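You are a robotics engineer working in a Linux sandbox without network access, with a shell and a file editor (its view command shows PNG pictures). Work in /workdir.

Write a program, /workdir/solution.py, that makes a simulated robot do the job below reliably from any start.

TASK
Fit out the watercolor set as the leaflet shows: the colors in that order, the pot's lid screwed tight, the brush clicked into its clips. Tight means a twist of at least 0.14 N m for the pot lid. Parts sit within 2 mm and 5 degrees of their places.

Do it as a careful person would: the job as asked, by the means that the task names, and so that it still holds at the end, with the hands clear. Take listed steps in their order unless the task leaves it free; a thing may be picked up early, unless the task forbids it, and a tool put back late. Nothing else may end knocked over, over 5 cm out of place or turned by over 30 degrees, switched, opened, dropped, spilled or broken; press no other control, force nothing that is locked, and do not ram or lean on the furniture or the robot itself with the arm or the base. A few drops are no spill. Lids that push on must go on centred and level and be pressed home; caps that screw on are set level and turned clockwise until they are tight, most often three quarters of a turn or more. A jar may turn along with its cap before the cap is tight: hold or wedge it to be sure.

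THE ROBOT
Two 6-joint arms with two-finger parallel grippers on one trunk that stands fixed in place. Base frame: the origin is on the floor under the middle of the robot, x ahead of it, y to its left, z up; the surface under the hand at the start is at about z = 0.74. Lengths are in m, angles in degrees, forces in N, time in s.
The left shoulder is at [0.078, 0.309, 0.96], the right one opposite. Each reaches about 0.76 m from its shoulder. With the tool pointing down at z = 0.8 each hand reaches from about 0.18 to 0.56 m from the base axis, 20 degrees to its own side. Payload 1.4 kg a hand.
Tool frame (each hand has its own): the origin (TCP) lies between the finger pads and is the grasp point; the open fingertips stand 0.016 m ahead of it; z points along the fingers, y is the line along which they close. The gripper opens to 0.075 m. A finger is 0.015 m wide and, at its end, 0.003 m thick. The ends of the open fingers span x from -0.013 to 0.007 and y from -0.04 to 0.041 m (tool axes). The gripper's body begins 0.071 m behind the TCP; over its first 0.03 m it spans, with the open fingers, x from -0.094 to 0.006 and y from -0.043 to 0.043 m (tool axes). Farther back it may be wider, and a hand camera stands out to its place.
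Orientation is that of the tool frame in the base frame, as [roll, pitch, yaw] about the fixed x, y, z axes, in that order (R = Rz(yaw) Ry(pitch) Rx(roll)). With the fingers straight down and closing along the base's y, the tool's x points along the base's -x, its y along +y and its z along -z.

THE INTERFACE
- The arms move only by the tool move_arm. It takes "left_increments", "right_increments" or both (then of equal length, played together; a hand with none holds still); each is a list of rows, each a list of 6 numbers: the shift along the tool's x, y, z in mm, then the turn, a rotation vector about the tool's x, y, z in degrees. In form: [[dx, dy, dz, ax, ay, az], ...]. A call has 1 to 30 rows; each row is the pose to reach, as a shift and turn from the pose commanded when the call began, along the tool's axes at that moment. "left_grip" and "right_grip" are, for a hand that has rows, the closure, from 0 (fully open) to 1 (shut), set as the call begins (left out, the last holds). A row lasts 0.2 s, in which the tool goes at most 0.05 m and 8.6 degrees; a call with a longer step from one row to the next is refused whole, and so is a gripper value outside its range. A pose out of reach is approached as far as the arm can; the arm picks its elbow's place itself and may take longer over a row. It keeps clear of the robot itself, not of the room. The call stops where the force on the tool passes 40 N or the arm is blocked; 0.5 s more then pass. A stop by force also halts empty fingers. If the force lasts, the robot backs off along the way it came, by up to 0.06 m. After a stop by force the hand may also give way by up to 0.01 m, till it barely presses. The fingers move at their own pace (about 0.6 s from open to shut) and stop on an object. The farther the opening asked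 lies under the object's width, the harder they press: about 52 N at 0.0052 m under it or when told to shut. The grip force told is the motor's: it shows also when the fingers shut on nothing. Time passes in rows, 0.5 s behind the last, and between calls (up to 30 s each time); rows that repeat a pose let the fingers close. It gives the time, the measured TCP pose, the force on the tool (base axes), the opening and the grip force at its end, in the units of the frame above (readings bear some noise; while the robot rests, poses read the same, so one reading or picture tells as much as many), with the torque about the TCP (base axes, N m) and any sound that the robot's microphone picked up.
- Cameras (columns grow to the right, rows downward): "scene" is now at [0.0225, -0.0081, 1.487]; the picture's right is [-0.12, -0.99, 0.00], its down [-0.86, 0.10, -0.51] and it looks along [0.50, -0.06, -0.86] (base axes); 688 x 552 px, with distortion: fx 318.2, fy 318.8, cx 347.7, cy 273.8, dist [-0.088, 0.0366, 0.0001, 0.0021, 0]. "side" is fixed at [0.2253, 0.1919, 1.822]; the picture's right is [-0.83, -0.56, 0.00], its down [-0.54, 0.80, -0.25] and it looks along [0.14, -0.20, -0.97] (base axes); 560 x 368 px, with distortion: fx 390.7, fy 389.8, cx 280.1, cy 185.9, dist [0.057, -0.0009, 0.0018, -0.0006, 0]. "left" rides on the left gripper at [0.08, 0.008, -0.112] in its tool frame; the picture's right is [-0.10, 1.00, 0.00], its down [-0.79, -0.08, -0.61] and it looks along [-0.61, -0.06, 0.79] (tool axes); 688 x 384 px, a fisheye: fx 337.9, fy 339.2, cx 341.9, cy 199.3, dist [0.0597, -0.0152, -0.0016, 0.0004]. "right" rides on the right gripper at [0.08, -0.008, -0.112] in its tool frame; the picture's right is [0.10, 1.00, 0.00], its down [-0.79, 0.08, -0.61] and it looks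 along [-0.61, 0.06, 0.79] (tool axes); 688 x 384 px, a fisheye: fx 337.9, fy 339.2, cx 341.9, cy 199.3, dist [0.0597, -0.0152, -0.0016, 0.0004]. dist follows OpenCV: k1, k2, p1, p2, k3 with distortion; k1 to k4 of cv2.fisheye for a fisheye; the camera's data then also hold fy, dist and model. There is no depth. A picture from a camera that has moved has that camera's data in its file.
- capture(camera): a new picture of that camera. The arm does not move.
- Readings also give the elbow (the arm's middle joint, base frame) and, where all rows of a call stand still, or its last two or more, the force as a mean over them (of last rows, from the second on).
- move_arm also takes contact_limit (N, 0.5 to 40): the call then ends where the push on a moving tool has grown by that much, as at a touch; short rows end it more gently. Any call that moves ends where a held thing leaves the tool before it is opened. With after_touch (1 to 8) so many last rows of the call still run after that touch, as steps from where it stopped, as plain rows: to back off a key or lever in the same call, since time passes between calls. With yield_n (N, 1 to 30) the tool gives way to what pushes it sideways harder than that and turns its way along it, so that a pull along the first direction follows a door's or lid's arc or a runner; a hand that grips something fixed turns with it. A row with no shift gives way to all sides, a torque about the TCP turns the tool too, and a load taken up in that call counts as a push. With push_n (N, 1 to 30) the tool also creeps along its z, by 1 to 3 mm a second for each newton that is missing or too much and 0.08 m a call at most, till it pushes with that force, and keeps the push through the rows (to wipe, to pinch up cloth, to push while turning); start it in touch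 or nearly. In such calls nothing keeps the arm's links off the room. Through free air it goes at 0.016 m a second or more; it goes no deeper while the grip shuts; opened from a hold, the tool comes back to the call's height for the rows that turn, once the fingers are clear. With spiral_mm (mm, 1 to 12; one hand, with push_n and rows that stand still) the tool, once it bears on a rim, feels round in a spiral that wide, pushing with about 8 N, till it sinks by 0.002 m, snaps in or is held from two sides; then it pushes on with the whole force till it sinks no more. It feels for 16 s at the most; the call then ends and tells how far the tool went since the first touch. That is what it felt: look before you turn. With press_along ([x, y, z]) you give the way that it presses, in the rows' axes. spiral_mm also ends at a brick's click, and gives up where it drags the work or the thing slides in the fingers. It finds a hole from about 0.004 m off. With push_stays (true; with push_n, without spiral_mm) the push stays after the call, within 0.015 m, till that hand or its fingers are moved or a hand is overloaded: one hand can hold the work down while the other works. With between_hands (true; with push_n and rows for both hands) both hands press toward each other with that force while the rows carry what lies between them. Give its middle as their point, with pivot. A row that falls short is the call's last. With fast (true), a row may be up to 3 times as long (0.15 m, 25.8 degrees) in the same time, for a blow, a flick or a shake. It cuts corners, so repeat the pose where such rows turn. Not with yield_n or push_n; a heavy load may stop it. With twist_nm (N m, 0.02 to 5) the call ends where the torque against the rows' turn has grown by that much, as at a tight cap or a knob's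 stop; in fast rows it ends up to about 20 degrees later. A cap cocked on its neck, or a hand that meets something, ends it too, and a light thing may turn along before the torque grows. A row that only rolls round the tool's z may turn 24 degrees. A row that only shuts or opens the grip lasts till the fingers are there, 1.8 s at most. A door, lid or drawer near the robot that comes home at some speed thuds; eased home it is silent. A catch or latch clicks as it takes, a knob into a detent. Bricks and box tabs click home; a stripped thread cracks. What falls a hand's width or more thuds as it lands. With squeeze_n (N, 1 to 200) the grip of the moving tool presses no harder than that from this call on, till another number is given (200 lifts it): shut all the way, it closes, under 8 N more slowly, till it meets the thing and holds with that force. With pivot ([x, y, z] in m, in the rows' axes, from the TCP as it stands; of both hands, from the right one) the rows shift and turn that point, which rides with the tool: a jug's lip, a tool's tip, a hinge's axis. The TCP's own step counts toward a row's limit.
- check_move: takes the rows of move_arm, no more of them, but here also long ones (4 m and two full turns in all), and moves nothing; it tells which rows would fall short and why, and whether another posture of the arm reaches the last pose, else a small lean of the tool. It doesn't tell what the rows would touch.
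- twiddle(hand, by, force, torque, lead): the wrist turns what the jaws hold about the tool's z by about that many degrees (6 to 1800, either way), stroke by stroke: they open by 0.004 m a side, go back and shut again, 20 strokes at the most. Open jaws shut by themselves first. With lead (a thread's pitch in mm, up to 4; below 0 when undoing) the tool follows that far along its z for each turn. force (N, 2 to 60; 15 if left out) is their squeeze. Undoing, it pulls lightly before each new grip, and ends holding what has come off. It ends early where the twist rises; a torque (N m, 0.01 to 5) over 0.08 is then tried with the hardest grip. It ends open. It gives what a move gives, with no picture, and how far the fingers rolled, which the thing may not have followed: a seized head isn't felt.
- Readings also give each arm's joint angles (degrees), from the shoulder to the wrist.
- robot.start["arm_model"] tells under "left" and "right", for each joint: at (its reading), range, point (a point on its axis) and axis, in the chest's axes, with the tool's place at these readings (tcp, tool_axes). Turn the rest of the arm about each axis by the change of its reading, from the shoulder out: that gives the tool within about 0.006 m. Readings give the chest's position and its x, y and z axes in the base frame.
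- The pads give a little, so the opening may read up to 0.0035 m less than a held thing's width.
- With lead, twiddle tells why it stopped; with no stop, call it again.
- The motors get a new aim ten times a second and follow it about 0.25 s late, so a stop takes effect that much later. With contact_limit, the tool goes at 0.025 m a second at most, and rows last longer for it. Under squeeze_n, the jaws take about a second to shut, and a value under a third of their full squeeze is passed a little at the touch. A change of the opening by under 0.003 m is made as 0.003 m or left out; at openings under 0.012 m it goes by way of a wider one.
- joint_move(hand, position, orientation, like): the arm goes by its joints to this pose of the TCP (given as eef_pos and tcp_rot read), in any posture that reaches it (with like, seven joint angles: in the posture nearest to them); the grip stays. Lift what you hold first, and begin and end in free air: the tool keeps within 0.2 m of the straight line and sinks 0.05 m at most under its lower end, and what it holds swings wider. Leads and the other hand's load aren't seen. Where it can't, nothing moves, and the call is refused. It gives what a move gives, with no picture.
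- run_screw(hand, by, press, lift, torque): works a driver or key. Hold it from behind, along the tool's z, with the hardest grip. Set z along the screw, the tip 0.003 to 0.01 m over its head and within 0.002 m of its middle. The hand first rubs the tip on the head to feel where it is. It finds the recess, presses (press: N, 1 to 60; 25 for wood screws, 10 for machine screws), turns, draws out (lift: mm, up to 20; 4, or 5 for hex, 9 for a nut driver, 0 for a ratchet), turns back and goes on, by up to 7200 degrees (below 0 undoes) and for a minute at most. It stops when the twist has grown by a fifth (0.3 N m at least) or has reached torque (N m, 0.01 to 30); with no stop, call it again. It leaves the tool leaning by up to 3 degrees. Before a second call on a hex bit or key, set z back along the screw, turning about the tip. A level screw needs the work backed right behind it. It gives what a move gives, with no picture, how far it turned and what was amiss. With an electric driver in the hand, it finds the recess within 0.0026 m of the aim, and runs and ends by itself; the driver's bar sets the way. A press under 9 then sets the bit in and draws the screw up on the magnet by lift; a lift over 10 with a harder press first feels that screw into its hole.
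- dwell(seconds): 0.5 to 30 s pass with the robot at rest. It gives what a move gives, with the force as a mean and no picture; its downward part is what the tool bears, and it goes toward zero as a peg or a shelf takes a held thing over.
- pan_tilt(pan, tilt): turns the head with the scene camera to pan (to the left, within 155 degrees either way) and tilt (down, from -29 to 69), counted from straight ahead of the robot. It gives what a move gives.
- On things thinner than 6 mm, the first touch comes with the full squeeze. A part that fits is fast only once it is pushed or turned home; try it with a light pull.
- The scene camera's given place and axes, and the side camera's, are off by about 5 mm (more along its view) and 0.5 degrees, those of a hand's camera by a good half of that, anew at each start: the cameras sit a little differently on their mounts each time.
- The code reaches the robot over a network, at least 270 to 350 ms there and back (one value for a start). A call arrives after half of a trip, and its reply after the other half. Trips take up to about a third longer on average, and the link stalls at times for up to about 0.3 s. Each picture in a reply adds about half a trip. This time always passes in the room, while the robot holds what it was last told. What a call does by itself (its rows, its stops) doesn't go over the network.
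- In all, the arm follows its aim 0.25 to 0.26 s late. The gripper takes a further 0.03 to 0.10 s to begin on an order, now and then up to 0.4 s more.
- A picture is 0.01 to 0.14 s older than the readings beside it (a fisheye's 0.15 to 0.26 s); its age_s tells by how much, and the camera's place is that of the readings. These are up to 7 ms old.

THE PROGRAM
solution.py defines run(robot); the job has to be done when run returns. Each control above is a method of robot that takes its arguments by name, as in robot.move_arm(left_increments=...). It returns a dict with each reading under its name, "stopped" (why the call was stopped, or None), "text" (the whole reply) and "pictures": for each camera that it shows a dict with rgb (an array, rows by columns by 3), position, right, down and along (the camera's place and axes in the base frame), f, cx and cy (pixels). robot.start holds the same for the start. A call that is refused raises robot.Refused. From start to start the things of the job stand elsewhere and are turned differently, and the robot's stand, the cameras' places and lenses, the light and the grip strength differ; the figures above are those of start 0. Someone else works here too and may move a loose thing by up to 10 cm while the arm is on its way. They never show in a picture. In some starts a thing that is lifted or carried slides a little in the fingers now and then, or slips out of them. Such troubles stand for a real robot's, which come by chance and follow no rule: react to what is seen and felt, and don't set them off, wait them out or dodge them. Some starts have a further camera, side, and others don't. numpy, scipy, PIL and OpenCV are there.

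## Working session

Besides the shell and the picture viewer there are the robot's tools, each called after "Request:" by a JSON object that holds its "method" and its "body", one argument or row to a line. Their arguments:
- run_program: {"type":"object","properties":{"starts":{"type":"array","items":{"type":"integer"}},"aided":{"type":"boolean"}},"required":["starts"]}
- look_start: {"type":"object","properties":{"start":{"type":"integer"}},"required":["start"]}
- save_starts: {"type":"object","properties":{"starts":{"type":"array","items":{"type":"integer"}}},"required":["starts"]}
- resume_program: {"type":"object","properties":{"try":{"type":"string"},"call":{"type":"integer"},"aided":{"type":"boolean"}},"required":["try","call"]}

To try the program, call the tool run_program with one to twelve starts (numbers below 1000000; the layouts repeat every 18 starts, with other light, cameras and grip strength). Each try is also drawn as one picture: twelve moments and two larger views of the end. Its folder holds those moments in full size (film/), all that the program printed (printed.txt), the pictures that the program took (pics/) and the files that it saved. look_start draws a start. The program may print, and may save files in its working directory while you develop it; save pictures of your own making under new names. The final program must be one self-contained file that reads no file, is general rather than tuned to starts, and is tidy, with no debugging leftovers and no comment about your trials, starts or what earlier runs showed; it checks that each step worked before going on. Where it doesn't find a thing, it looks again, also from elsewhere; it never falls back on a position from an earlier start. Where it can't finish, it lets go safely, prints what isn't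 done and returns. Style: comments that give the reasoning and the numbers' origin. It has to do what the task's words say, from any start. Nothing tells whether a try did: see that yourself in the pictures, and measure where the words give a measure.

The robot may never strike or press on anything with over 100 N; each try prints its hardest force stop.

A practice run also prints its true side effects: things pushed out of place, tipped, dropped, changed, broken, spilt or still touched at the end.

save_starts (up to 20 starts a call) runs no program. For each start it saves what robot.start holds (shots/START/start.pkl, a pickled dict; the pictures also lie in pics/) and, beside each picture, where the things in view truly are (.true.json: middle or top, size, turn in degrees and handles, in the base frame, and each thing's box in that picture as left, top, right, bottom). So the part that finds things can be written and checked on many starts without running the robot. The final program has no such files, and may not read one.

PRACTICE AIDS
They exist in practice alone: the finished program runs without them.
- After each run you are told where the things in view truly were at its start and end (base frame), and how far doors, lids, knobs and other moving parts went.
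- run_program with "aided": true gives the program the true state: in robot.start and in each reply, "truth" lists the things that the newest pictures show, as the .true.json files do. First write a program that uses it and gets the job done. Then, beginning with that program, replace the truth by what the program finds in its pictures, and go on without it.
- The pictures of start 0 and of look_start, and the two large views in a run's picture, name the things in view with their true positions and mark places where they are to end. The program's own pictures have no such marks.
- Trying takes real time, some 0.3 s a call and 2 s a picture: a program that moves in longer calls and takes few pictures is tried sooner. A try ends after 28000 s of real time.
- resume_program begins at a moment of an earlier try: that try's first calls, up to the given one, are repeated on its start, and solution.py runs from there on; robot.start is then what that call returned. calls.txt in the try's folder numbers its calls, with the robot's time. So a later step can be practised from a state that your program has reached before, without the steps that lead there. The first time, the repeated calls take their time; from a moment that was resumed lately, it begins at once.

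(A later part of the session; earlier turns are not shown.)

View /workdir/tmp/a.png

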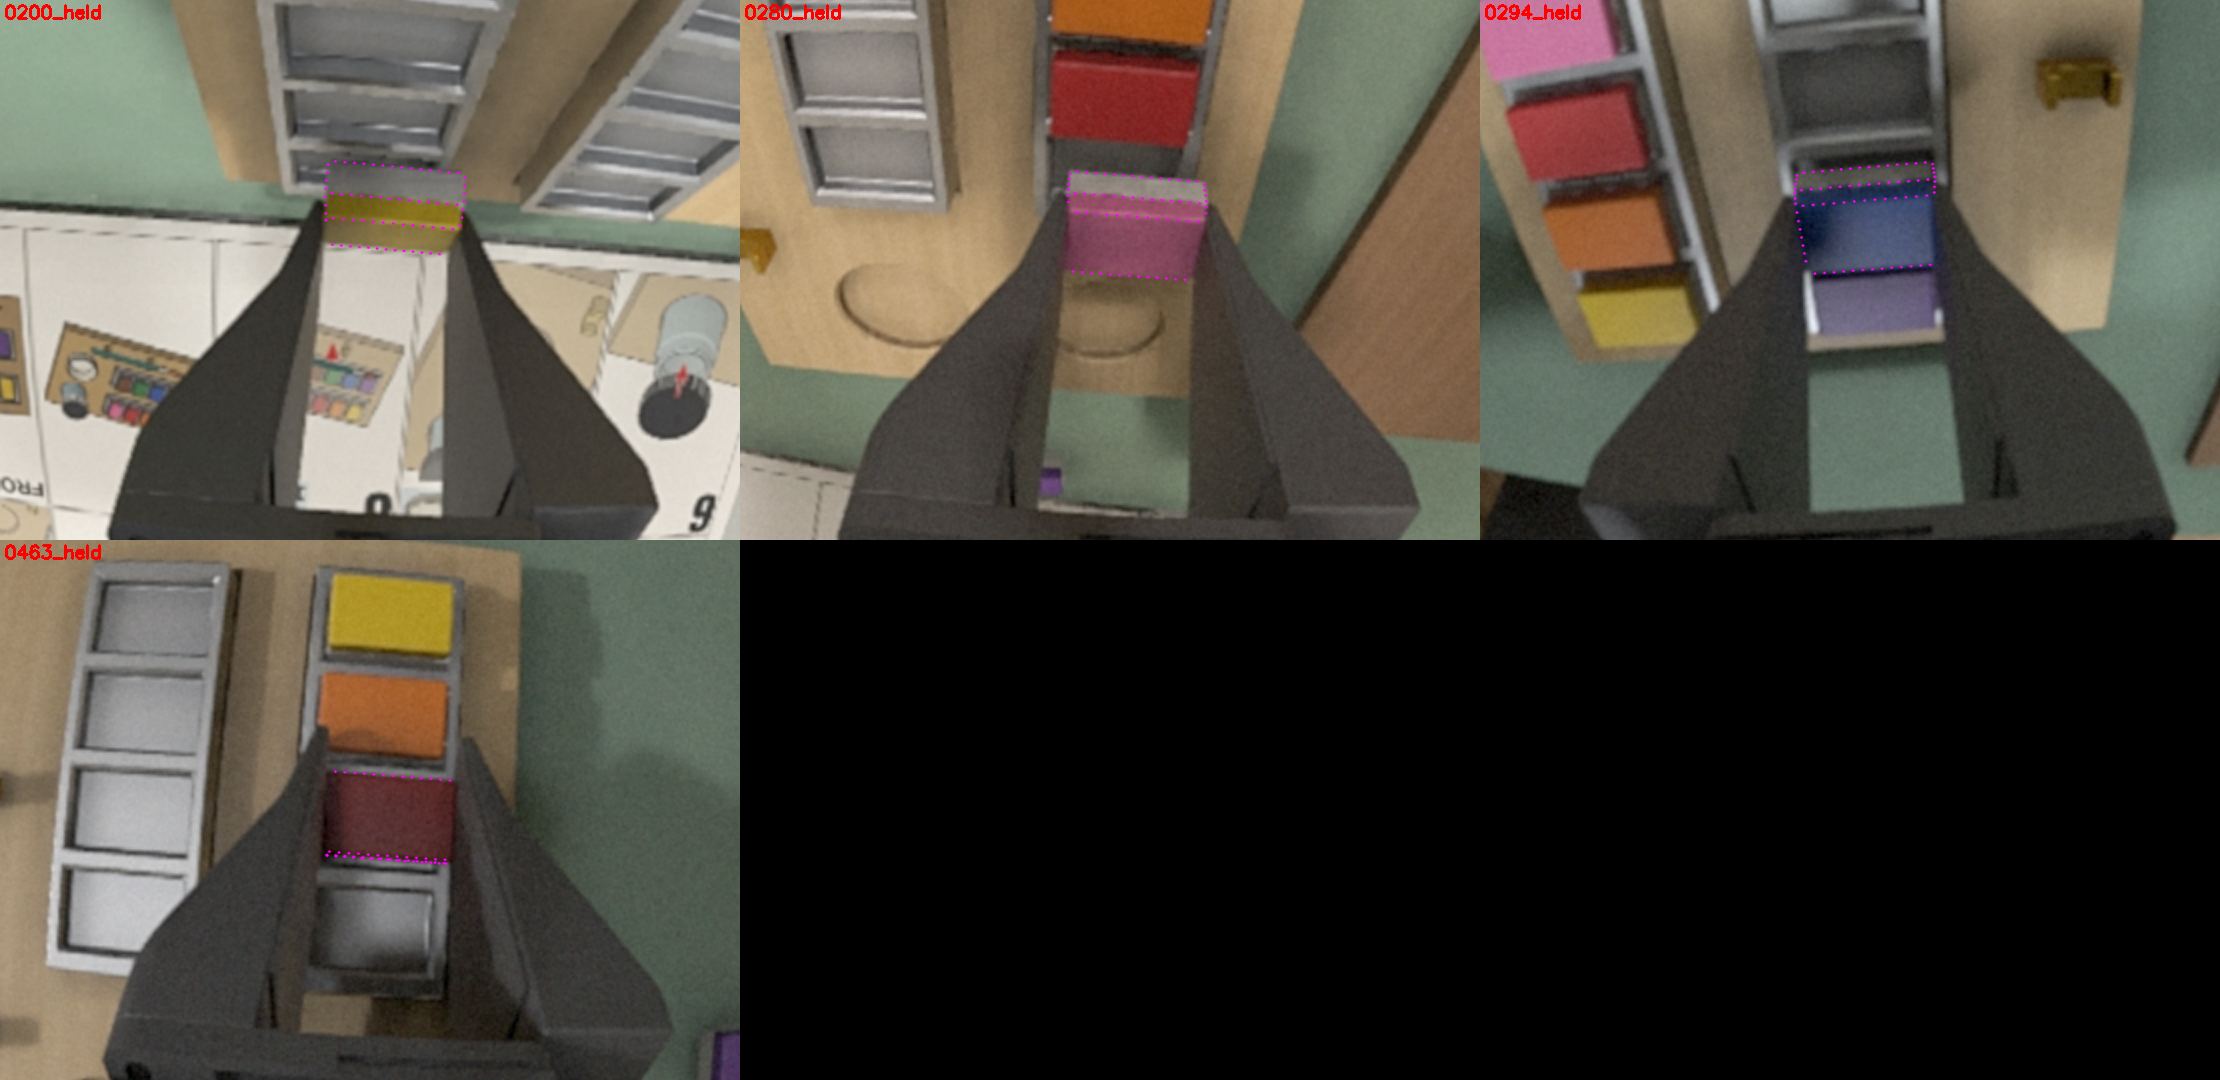

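```bash
cd /workdir; wc -l src/*.py; cat src/p9_hands.py
```

```text
   252 src/p1_base.py
   253 src/p2_shape.py
    84 src/p3_models.py
    53 src/p3b_grasps.py
    67 src/p4_find.py
   306 src/p4b_parts.py
    73 src/p5_kin.py
   217 src/p6_arm.py
   132 src/p7_terrain.py
   126 src/p7b_plan.py
   247 src/p8_bench.py
   149 src/p9_hands.py
   244 src/pA_fit.py
   183 src/pB_job.py
  2386 total
# ----------------------------------------------------------------------------
# Handling the parts
# ----------------------------------------------------------------------------

class Hands(Bench):
    def inspect(self, part, arm, hand, opening):
        """Brings the hand to a pose over the part, and returns the part's pose as it shows from there and
        from beside. If it isn't about where it was thought to be, the caller's plan is void."""
        terrain, pictures = self.terrain(), []
        for view in (self.beside(arm, hand, part, opening, terrain), hand):
            self.travel(arm, view, terrain, opening=opening)
            pictures.append(arm.look())
        ground, screens = self.terrain(part), self.screens(part) + [(self.block, BLOCK.solids[0])]
        fit = part.refine(part.T[None], pictures, screens=screens)
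        if fit.merit < 0.55:
            fit = max(fit, part.search(part.centre, pictures, ground, screens=screens), key=lambda f: f.merit)
        fit = part.levelled(fit, pictures, ground, screens=screens)
        T = part.squared(part.spun_like(fit.T, part.T))
        moved = to_twist(shift(-part.middle) @ inv(part.T) @ T @ shift(part.middle))
        note("inspect", part.name, "merit %.2f %.2f" % (fit.merit, fit.last_merit), moved / sigmas(1, 1),
             "foot %.1f" % (apply(T, part.corners)[:, 2].min() / MM))
        show("aside", pictures[0], (part.shape, fit.T, screens))
        show("over", pictures[1], (part.shape, fit.T, screens))
        if min(fit.merit, fit.last_merit) < 0.42:
            part.missed_at.append(part.centre)
            part.T = part.seat = None
            raise Trouble("the %s isn't where it was" % part.name)
        part.lies(T, ground)
        if np.linalg.norm(moved[:3]) > 10 * MM or np.linalg.norm(moved[3:]) > rad(12):
            raise Trouble("the %s lies otherwise than was thought" % part.name)
        return T

    def in_hand(self, move):
        """Looks how the part sits in the fingers. Returns the picture and whether the part shows in it."""
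        part, arm = move.part, move.arm
        picture = arm.look()
        fit = part.between_pads(arm.hand, move.held, picture)
        note("in hand %.2f %.2f" % (fit.merit, fit.support), to_twist(inv(arm.hand) @ fit.T @ inv(move.held)) / sigmas(1, 1))
        show("held", picture, (part.shape, fit.T))
        shown = min(fit.merit, fit.support) > 0.34 and abs(arm.opening - move.grasp.width + MM) < 3.5 * MM
        if shown:
            move.held = part.spun_like(inv(arm.hand) @ fit.T, move.held)
        return picture, shown

    def take(self, move):
        """Picks a part up, and grips it anew if the fingers have come too deep or not deep enough."""
        part, arm, grasp = move.part, move.arm, move.grasp
        spin, way = inv(part.T) @ move.start, approach(move.start @ grasp.hand)
        over = shift(way * (grasp.bite + 0.022))
        hand = self.inspect(part, arm, over @ move.start @ grasp.hand, grasp.wide) @ spin @ grasp.hand
        for _ in range(3):
            arm.settle(hand, way, min(2.5 * MM, (grasp.wide - grasp.width) / 3), 1.5 * MM)
            arm.grip(0.0, squeeze_n=part.squeeze)
            note("closed %.1f of %.0f" % (arm.opening / MM, grasp.width / MM), to_twist(inv(hand) @ arm.hand) / sigmas(1, 1))
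            if abs(arm.opening - grasp.width + MM) > 3.5 * MM:
                break
            # The pads square the part up and centre it; only its place between them is as the hand came to it.
            move.held = from_twist(to_twist(inv(arm.hand) @ hand) * (1, 0, 1, 0, 1, 0)) @ inv(grasp.hand)
            if not self.in_hand(move)[1]:
                break
            hand = arm.hand @ move.held @ grasp.hand
            miss = apply(arm.hand, (0, 0, 0.012)) - apply(hand, (0, 0, 0.012))
            note("bite off %.1f" % (-miss @ way / MM), miss / MM)
            if -max(2.5 * MM, grasp.bite / 4) < miss @ way < max(3.5 * MM, grasp.bite / 4) and np.linalg.norm(miss) < 7 * MM:
                self.load, part.T = move, None
                arm.glide(shift(way * 0.015) @ arm.hand, step=4 * MM)
                return
            arm.grip(grasp.wide)
        arm.grip(grasp.wide)
        arm.glide(over @ arm.hand)
        raise Trouble("the fingers don't get hold of the %s" % part.name)

    def carry(self, move, T):
        """Brings the held part to a pose. Returns a picture from there."""
        self.travel(move.arm, T @ inv(move.held), self.terrain())
        picture, shown = self.in_hand(move)
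        if not shown:
            raise Trouble("the %s doesn't sit in the fingers" % move.part.name)
        return picture

    def block_under(self, move, picture):
        """The block's pose in a picture with the held part before it."""
        T = move.arm.hand @ move.held
        return self.sight(picture, self.screens() + [(T, solid) for solid in move.part.shape.solids])

    def let_go(self, move):
        arm = move.arm
        move.part.lies(arm.hand @ move.held, self.terrain())
        arm.grip(move.grasp.loose)
        self.load = None
        arm.glide(shift(approach(arm.hand) * (move.grasp.bite + 0.022)) @ arm.hand, step=4 * MM)

    def lay(self, move):
        """Sets the held part down on the table, 4 mm deeper than that is thought to be."""
        self.carry(move, raised(move.end, 0.02))
        move.arm.glide(raised(move.end, -4 * MM) @ inv(move.held), step=3 * MM)
        self.let_go(move)

    def put_aside(self, move):
        """Sets the held part down on the nearest free spot that suits the grasp."""
        part, terrain = move.part, self.terrain()
        places = free_places(part, part.resting, terrain, self.top, 400)
        costs = efforts([move.arm], part, [move.grasp], places, terrain, True)[0, 0]
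        costs += 5 * np.linalg.norm((places - move.arm.hand)[:, None, :3, 3], axis=-1)
        costs += 5 * (np.abs(places[:, None, 2, 2] - part.resting[0, 2, 2]) > 0.5)
        if not np.isfinite(costs).any():
            raise Trouble("there is no room for the %s" % part.name)
        i, k = np.unravel_index(costs.argmin(), costs.shape)
        move.end = places[i] @ part.symmetries[k]
        self.travel(move.arm, raised(move.end, 0.02) @ inv(move.held), terrain)
        self.in_hand(move)
        move.arm.glide(raised(move.end, -4 * MM) @ inv(move.held), step=3 * MM)
        self.let_go(move)

    def drag(self, part):
        """Draws a part that no grasp reaches nearer, with the shut fingertips pressed on its top."""
        terrain = self.terrain(part)
        ways = [(pulling(arm, part, terrain, self.top), arm) for arm in self.arms]
        ways = [(*way, arm) for way, arm in ways if way is not None]
        if not ways:
            raise Trouble("the %s is out of reach" % part.name)
        _, hand, pull, arm = min(ways, key=lambda way: way[0])
        planned = part.centre
        T = self.inspect(part, arm, raised(hand, 0.025), 0.0)
        hand = shift(apply(T, part.middle) - planned) @ hand
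        note("drag", arm.name, pull / MM, np.degrees(arm.joints_for(hand)))
        arm.settle(raised(hand, 4 * MM), UP, 3 * MM, 3 * MM)
        arm.press([shift(share * pull) @ hand for share in (0, 0.02, 0.04)], 4)
        note("pressed", (arm.hand - hand)[:3, 3] / MM, arm.reply[arm.name + "_force"])
        arm.press([shift(share * pull) @ hand for share in np.linspace(0.05, 1, 8)], 4)
        note("pulled", (arm.hand - hand)[:3, 3] / MM, arm.reply[arm.name + "_force"])
        show("pulled", arm.look())
        arm.glide(raised(arm.hand, 0.03))
        part.lies(shift(pull) @ T, terrain)

    def recover(self):
        """Makes ready for a new attempt: the hands empty and clear, their aims and the block's place known."""
        arm, move = self.busy, self.load
        if move is not None and arm.opening < move.grasp.width - 5 * MM:
            move.part.last_seen, self.load = arm.hand[:3, 3], None
        if arm is not None and arm.astray:
            if self.load is None and arm.opening > 5 * MM:
                arm.send([arm.aim], arm.opening + 8 * MM)
            arm.glide(raised(arm.hand, 0.035))
            arm.restart(arm.q)
        if self.block_lost:
            self.find_block()
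        if self.load is not None:
            self.put_aside(move)
```

```bash
cd /workdir; cat src/pA_fit.py
```

```text
# ----------------------------------------------------------------------------
# Fitting the parts in
# ----------------------------------------------------------------------------

def slanted(part, side, tilt, across, height):
    """A part's pose in its seat's frame with the corner on one side lowest, moved toward that side and
    lifted (mm). At full tilt (1) its far edges are 5 mm higher, which is the depth of the hollows."""
    half = part.corners[part.corners[:, 2] < MM, :2].max(0)
    side = unit(np.array(side)) if part.round else np.array(side)
    x, y = side * 2.5 * MM / half * tilt
    return shift(np.r_[side * across, height] * MM) @ about(np.r_[side * half, 0], from_twist(np.array([0, 0, 0, -y, x, 0])))


class Fitter(Hands):
    # The low corner's way into a hollow: toward the hollow's corner, and over its floor (mm).
    SLOPE = ((-5, 13), (-3, 6), (-3, -2.5), (3, -3), (8, -3))

    def insert(self, move, seat):
        """Sets the held part into a hollow. That leaves under 1 mm a side and has no lead-in, and the arm
        can't be aimed so well. So the part comes corner first, slopes down toward the hollow's corner
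        till the walls stop it, and is levelled there: that catches about 3 mm either way."""
        part, arm = move.part, move.arm
        spin = part.spun_like(np.eye(4), inv(self.block @ seat) @ move.end)
        # Cakes go in toward +x, so that a finger between two of them leans away from the last.
        sides = [(1, 1), (1, -1)] + ([(-1, 1), (-1, -1)] if move.grasp.loose > move.grasp.width + 3 * MM else [])
        choices = [(side, tilt) for tilt in (1, 0.7, 0.45, 0.2) for side in sides]
        terrain = self.terrain()
        costs = np.max([effort(arm, np.array([self.block @ seat @ slanted(part, side, tilt, *key) @ spin @ inv(move.held)
                                              for side, tilt in choices]), move.grasp.width, terrain, 8 * MM)
                        for key in ((-3, 6), (3, 0))], 0)
        side, tilt = choices[np.argmin(np.minimum(costs, 99) + [12 * (1 - tilt) + 0.7 * (side[0] < 0) for side, tilt in choices])]
        note("insert", side, tilt, costs[:2 * len(sides)])
        for attempt in range(4):
            picture = self.carry(move, self.block @ seat @ slanted(part, side, tilt, -5, 20) @ spin)
            S = self.block_under(move, picture) @ seat
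            show("hover", picture, (BLOCK, S @ inv(seat), self.screens()))
            keys = [(tilt, *key) for key in self.SLOPE] + [(0, 6, -3), (0, 2, -3)]
            arm.glide(*[S @ slanted(part, side, *key) @ spin @ inv(move.held) for key in keys], step=2.5 * MM)
            note("level", to_twist(inv(S @ spin) @ arm.hand @ move.held) / sigmas(1, 1), arm.reply[arm.name + "_force"])
            picture, _ = self.in_hand(move)
            S = self.block_under(move, picture) @ seat
            off = apply(inv(S) @ arm.hand @ move.held, part.middle) - part.middle
            note("set", off / MM)
            truth(self, part, seat)
            if np.abs(off[:2]).max() < (2.5 + 0.5 * attempt) * MM and off[2] < 3.5 * MM:
                return self.let_go(move)
            arm.glide(raised(arm.hand, 0.018), step=4 * MM)
        raise Trouble("the %s doesn't go in" % part.name)

    def cap(self, move, seat):
        """Sets the lid level on the pot's neck. When centred it sinks 5.5 mm lower than on the rim."""
        part, arm = move.part, move.arm
        spin = part.spun_like(np.eye(4), inv(self.block @ seat) @ move.end)
        for _ in range(4):
            S = self.block_under(move, self.carry(move, self.block @ raised(seat, 0.026) @ spin)) @ seat
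            hand = S @ spin @ inv(move.held)
            arm.settle(raised(hand, 10 * MM), UP, MM, 2 * MM)
            arm.glide(raised(hand, -3 * MM), step=2 * MM)
            note("capped", (arm.hand - hand)[:3, 3] / MM)
            if (arm.hand - hand)[2, 3] < 2.5 * MM:
                return self.let_go(move)
            arm.glide(raised(hand, 0.018), step=4 * MM)
        raise Trouble("the lid doesn't go on the pot")

    def clip(self, move, seat):
        """Lays the brush in its clips and presses it home. Nothing there sets it lengthwise, so it is laid
        in anew till the picture shows it within 0.7 mm of its place."""
        part, arm = move.part, move.arm
        spin = part.spun_like(np.eye(4), inv(self.block @ seat) @ move.end)
        S = self.block_under(move, self.carry(move, self.block @ raised(seat, 0.025) @ spin)) @ seat
        for attempt in range(10):
            hand = S @ spin @ inv(move.held)
            arm.settle(raised(hand, 8 * MM), UP, MM, 2 * MM)
            arm.glide(raised(hand, -MM), step=2 * MM)
            picture, _ = self.in_hand(move)
            S = self.block_under(move, picture) @ seat
            fit = part.fit(arm.hand @ move.held, [picture], loosely(S @ spin, (1.5, 1.5, 10), (1.5, 1.5, 30)), wobble=STEADY)
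            off = apply(inv(S) @ fit.T, part.middle) - part.middle
            note("in clips %.2f" % fit.merit, off / MM, (arm.hand - hand)[:3, 3] / MM)
            show("clips", picture, (BRUSH, fit.T), (BLOCK, S @ inv(seat), self.screens()))
            truth(self, part, seat)
            if np.linalg.norm(off[:2]) < 2.5 * MM and abs(off[2]) < (0.7 + 0.07 * attempt) * MM:
                break
            arm.glide(raised(arm.hand, 0.015), step=4 * MM)
        else:
            raise Trouble("the brush doesn't lie in its clips")
        hand = arm.hand
        for force in range(10, 36, 5):
            reply = arm.press([hand], force)
            note("press", force, reply[arm.name + "_force"], reply.get("heard"), (arm.hand - hand)[:3, 3] / MM)
            if any(sound in str(reply.get("heard")) for sound in ("snap", "click")):
                self.clicked = True
                reply = arm.press([hand], force + 5)
                note("press", force + 5, reply[arm.name + "_force"], reply.get("heard"), (arm.hand - hand)[:3, 3] / MM)
                break
        truth(self, part, seat)
        arm.press([hand], 0)
        self.let_go(move)

    def judge(self, part, seat, pictures):
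        """Notes where a part on the block is, from pictures whose cameras are set by the block in them."""
        S, screens = self.block @ seat, self.screens(part) + [(self.block, BLOCK.solids[0])]
        loose = sigmas((0.8, 0.8, 0.4), (0.3, 0.3, 1.5)) if part.shape is not BRUSH else sigmas((0.5, 0.5, 2), (0.5, 0.5, 30))
        options = dict(screens=screens, wobble=sigmas(0.3, 0.05))
        seated = part.fit(S, pictures, (S, np.diag(loose ** -2.0)), radii=(3, 2, 2), **options)
        free = part.refine(np.array([S, part.T]), pictures, **options)
        T = part.spun_like(free.T, S)
        rise = (apply(T, part.corners) - apply(S, part.corners))[:, 2].max()
        note("JUDGE", part.name, "seated %.2f/%.2f free %.2f/%.2f rise %.1f" % (seated.merit, seated.support, free.merit, free.support, rise / MM),
             to_twist(inv(S) @ T) / sigmas(1, 1), to_twist(inv(S) @ seated.T) / sigmas(1, 1))
        for k, picture in enumerate(pictures):
            show("judge%d" % k, picture, (part.shape, free.T, screens), (part.shape, S, screens))
        truth(self, part, seat)
        away = np.linalg.norm(apply(T, part.middle) - apply(S, part.middle))
        if seated.merit > 0.42 and (rise < 2.6 * MM and away < 3 * MM or seated.support > 0.95 * free.support):
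            part.T, part.seat, part.last_seen = seated.T, inv(self.block) @ seated.T, S[:3, 3]
        elif free.merit > 0.42:
            part.lies(T, self.terrain(part))
        else:
            part.T = part.seat = None

    def set_by_block(self, picture):
        seen = self.sight(picture, self.screens())
        picture.T = self.block @ inv(seen) @ picture.T
        return picture

    def check(self, part, seat, arm):
        """Looks from two sides whether the part that the arm has just left sits in its seat."""
        pictures = []
        for _ in range(2):
            terrain = self.terrain()
            self.travel(arm, self.beside(arm, arm.hand, part, arm.opening, terrain), terrain)
            pictures.append(self.set_by_block(arm.look()))
        self.judge(part, seat, pictures)

    # -- the lid

    def run_down(self, lid, force):
        """Turns the lid clockwise, stroke by stroke, by the 525 degrees of its thread and some to spare.
        It is pressed down meanwhile, for from 8 N on the pot stays put while the thread runs free."""
        terrain = self.terrain(lid)
        costs = efforts(self.arms, lid, TURNING_GRASPS, lid.T[None], terrain, False)[:, :, 0]
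        sweeps = (150, 120, 100, 80, 60, 40, 30)
        costs = np.array([np.max([np.roll(costs, -k, 2) for k in range(sweep // 10 + 1)], 0) + 300 / sweep for sweep in sweeps])
        if np.isinf(costs.min()):
            raise Trouble("no hand can turn the lid")
        s, a, g, k = np.unravel_index(costs.argmin(), costs.shape)
        sweep, arm, grasp, seat = sweeps[s], self.arms[a], TURNING_GRASPS[g], lid.seat
        arc = rz(10 * k + np.arange(sweep, -1, -5)) @ grasp.hand
        note("run down", arm.name, sweep, "lean %.0f" % angle_between(grasp.hand[:3, 2], -UP), costs.min())
        self.travel(arm, raised(lid.T @ arc[0], 0.034), self.terrain(), opening=grasp.wide)
        S = self.sight(arm.look(), self.screens()) @ seat
        for turned in range(0, 580, sweep):
            sunk = min(turned / 360 * PITCH, seat[2, 3] / MM - BLOCK_FLOOR - LID_DOWN)
            poses = raised(S, -sunk * MM) @ arc
            if turned:
                arm.swing(arm.joints_for(raised(poses[::-1], 0.018)))
            arm.settle(poses[0], UP, 3 * MM, 2.5 * MM)
            arm.grip(0.0, squeeze_n=40)
            holding = abs(arm.opening - grasp.width + MM) < 3.5 * MM
            if holding:
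                arm.press(poses[:1], force)
                reply = arm.press(poses, force)
                note("stroke", turned, arm.opening, reply[arm.name + "_force"], reply[arm.name + "_ft_torque"], to_twist(inv(poses[-1]) @ arm.hand) / sigmas(1, 1), reply.get("heard"))
                arm.press(poses[-1:], 0)
            arm.grip(grasp.wide)
            arm.glide(raised(arm.hand, 0.018))
            if not holding:
                raise Trouble("the fingers don't get hold of the lid")
        lid.T = self.block @ seat
        lid.T[2, 3] = TABLE + (BLOCK_FLOOR + LID_DOWN) * MM
        self.check(lid, inv(self.block) @ lid.T, arm)

    def meeting(self, move, other):
        """A pose of the held pot, well over the table, in which the other hand can come to its foot along
        its axis and which leaves both arms the most room. Random poses are bred toward that."""
        low, high = np.array([(0.34, -0.15, 0.98, -180, 60, -180), (0.44, 0.15, 1.14, 180, 130, 180)])
        tries = self.chance.uniform(low, high, (60000, 6))
        for spread in (0.1, 0.05, 0.02, 0):
            poses = shifts(tries[:, :3]) @ rz(tries[:, 3]) @ ry(tries[:, 4]) @ rz(tries[:, 5])
            room = move.arm.kin.room(move.arm.joints_for(poses @ inv(move.held)))
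            for back in (0, self.STANDOFF):
                room = np.minimum(room, other.kin.room(other.joints_for(poses @ shift(0, 0, -back)) * (1, 1, 1, 1, 1, 0)))
            best = np.argsort(-room)[:50]
            tries = np.repeat(tries[best], 200, 0)
            tries = np.clip(tries + self.chance.normal(size=tries.shape) * spread * (high - low), low, high)
        note("meeting", poses[best[0], :3, 3] / MM, poses[best[0], :3, 2], room[best[0]])
        if room[best[0]] < 5:
            raise Trouble("the hands can't meet")
        return poses[best[0]]

    def tighten(self, move):
        """The pot turns in its recess long before the lid is tight. So one hand holds the lid in mid-air,
        and the other takes the pot by its foot, along its axis, and turns it with the wrist's roll alone."""
        jar, arm = move.part, next(arm for arm in self.arms if arm is not move.arm)
        self.carry(move, self.meeting(move, arm))
        T = move.arm.hand @ move.held
        terrain = self.unexplored()

        def foot(T, back):
            """The hand on the pot's axis with a bite of 22 mm, rolled to the beginning of a stroke."""
            hand = T @ shift(0, 0, 6 * MM - back)
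            return hand @ turn(2, -rad(70) - arm.joints_for(hand)[5] * arm.kin.sign[5])

        arm.swing(route(arm, foot(T, self.STANDOFF), terrain), opening=0.075)
        try:
            for back in (0.065, 0.04):
                arm.glide(foot(T, back))
                picture = arm.look()
                fit = jar.refine(shifts(grid(*[(-0.01, 0, 0.01)] * 3)) @ T, [picture], wobble=STEADY)
                fit = jar.fit(jar.spun_like(fit.T, T), [picture], loosely(T, 5, 2), wobble=STEADY)
                note("foot %.2f" % fit.merit, fit.support, to_twist(inv(T) @ fit.T) / sigmas(1, 1))
                show("foot", picture, (JAR, fit.T))
                T = fit.T if fit.support > 0.4 else T
            for _ in range(5):
                arm.glide(foot(T, 0))
                arm.grip(0.0, squeeze_n=200)
                note("foot closed", arm.opening, move.arm.opening)
                if abs(arm.opening - 0.037) > 4 * MM:
                    raise Trouble("the fingers don't get hold of the pot")
                if self.twist(arm):
                    self.tight = True
                    return
                arm.grip(0.06)
        finally:
            arm.grip(0.075)
            arm.glide(arm.hand @ shift(0, 0, -self.STANDOFF))
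            arm.swing(route(arm, self.rest_pose(arm), terrain))
            arm.restart(arm.q)
        raise Trouble("the lid doesn't get tight")

    TWIST = 0.3
    STANDOFF = 0.085

    def twist(self, arm):
        """Rolls the wrist clockwise in small steps. Tells whether the twist has grown enough."""
        for _ in range(25):
            aim = arm.aim + rad([0, 0, 0, 0, 0, 6]) * arm.kin.sign
            reply = arm.send([aim, aim])
            torque = -np.array(reply[arm.name + "_ft_torque"]) @ arm.hand[:3, 2]
            note("twist %.1f lag %.2f torque %.3f" % (np.degrees(arm.q[5]), np.degrees(arm.aim - arm.q)[5], torque), reply.get("heard"), reply[arm.name + "_force"], arm.opening)
            if torque > self.TWIST:
                return True
        return False
```

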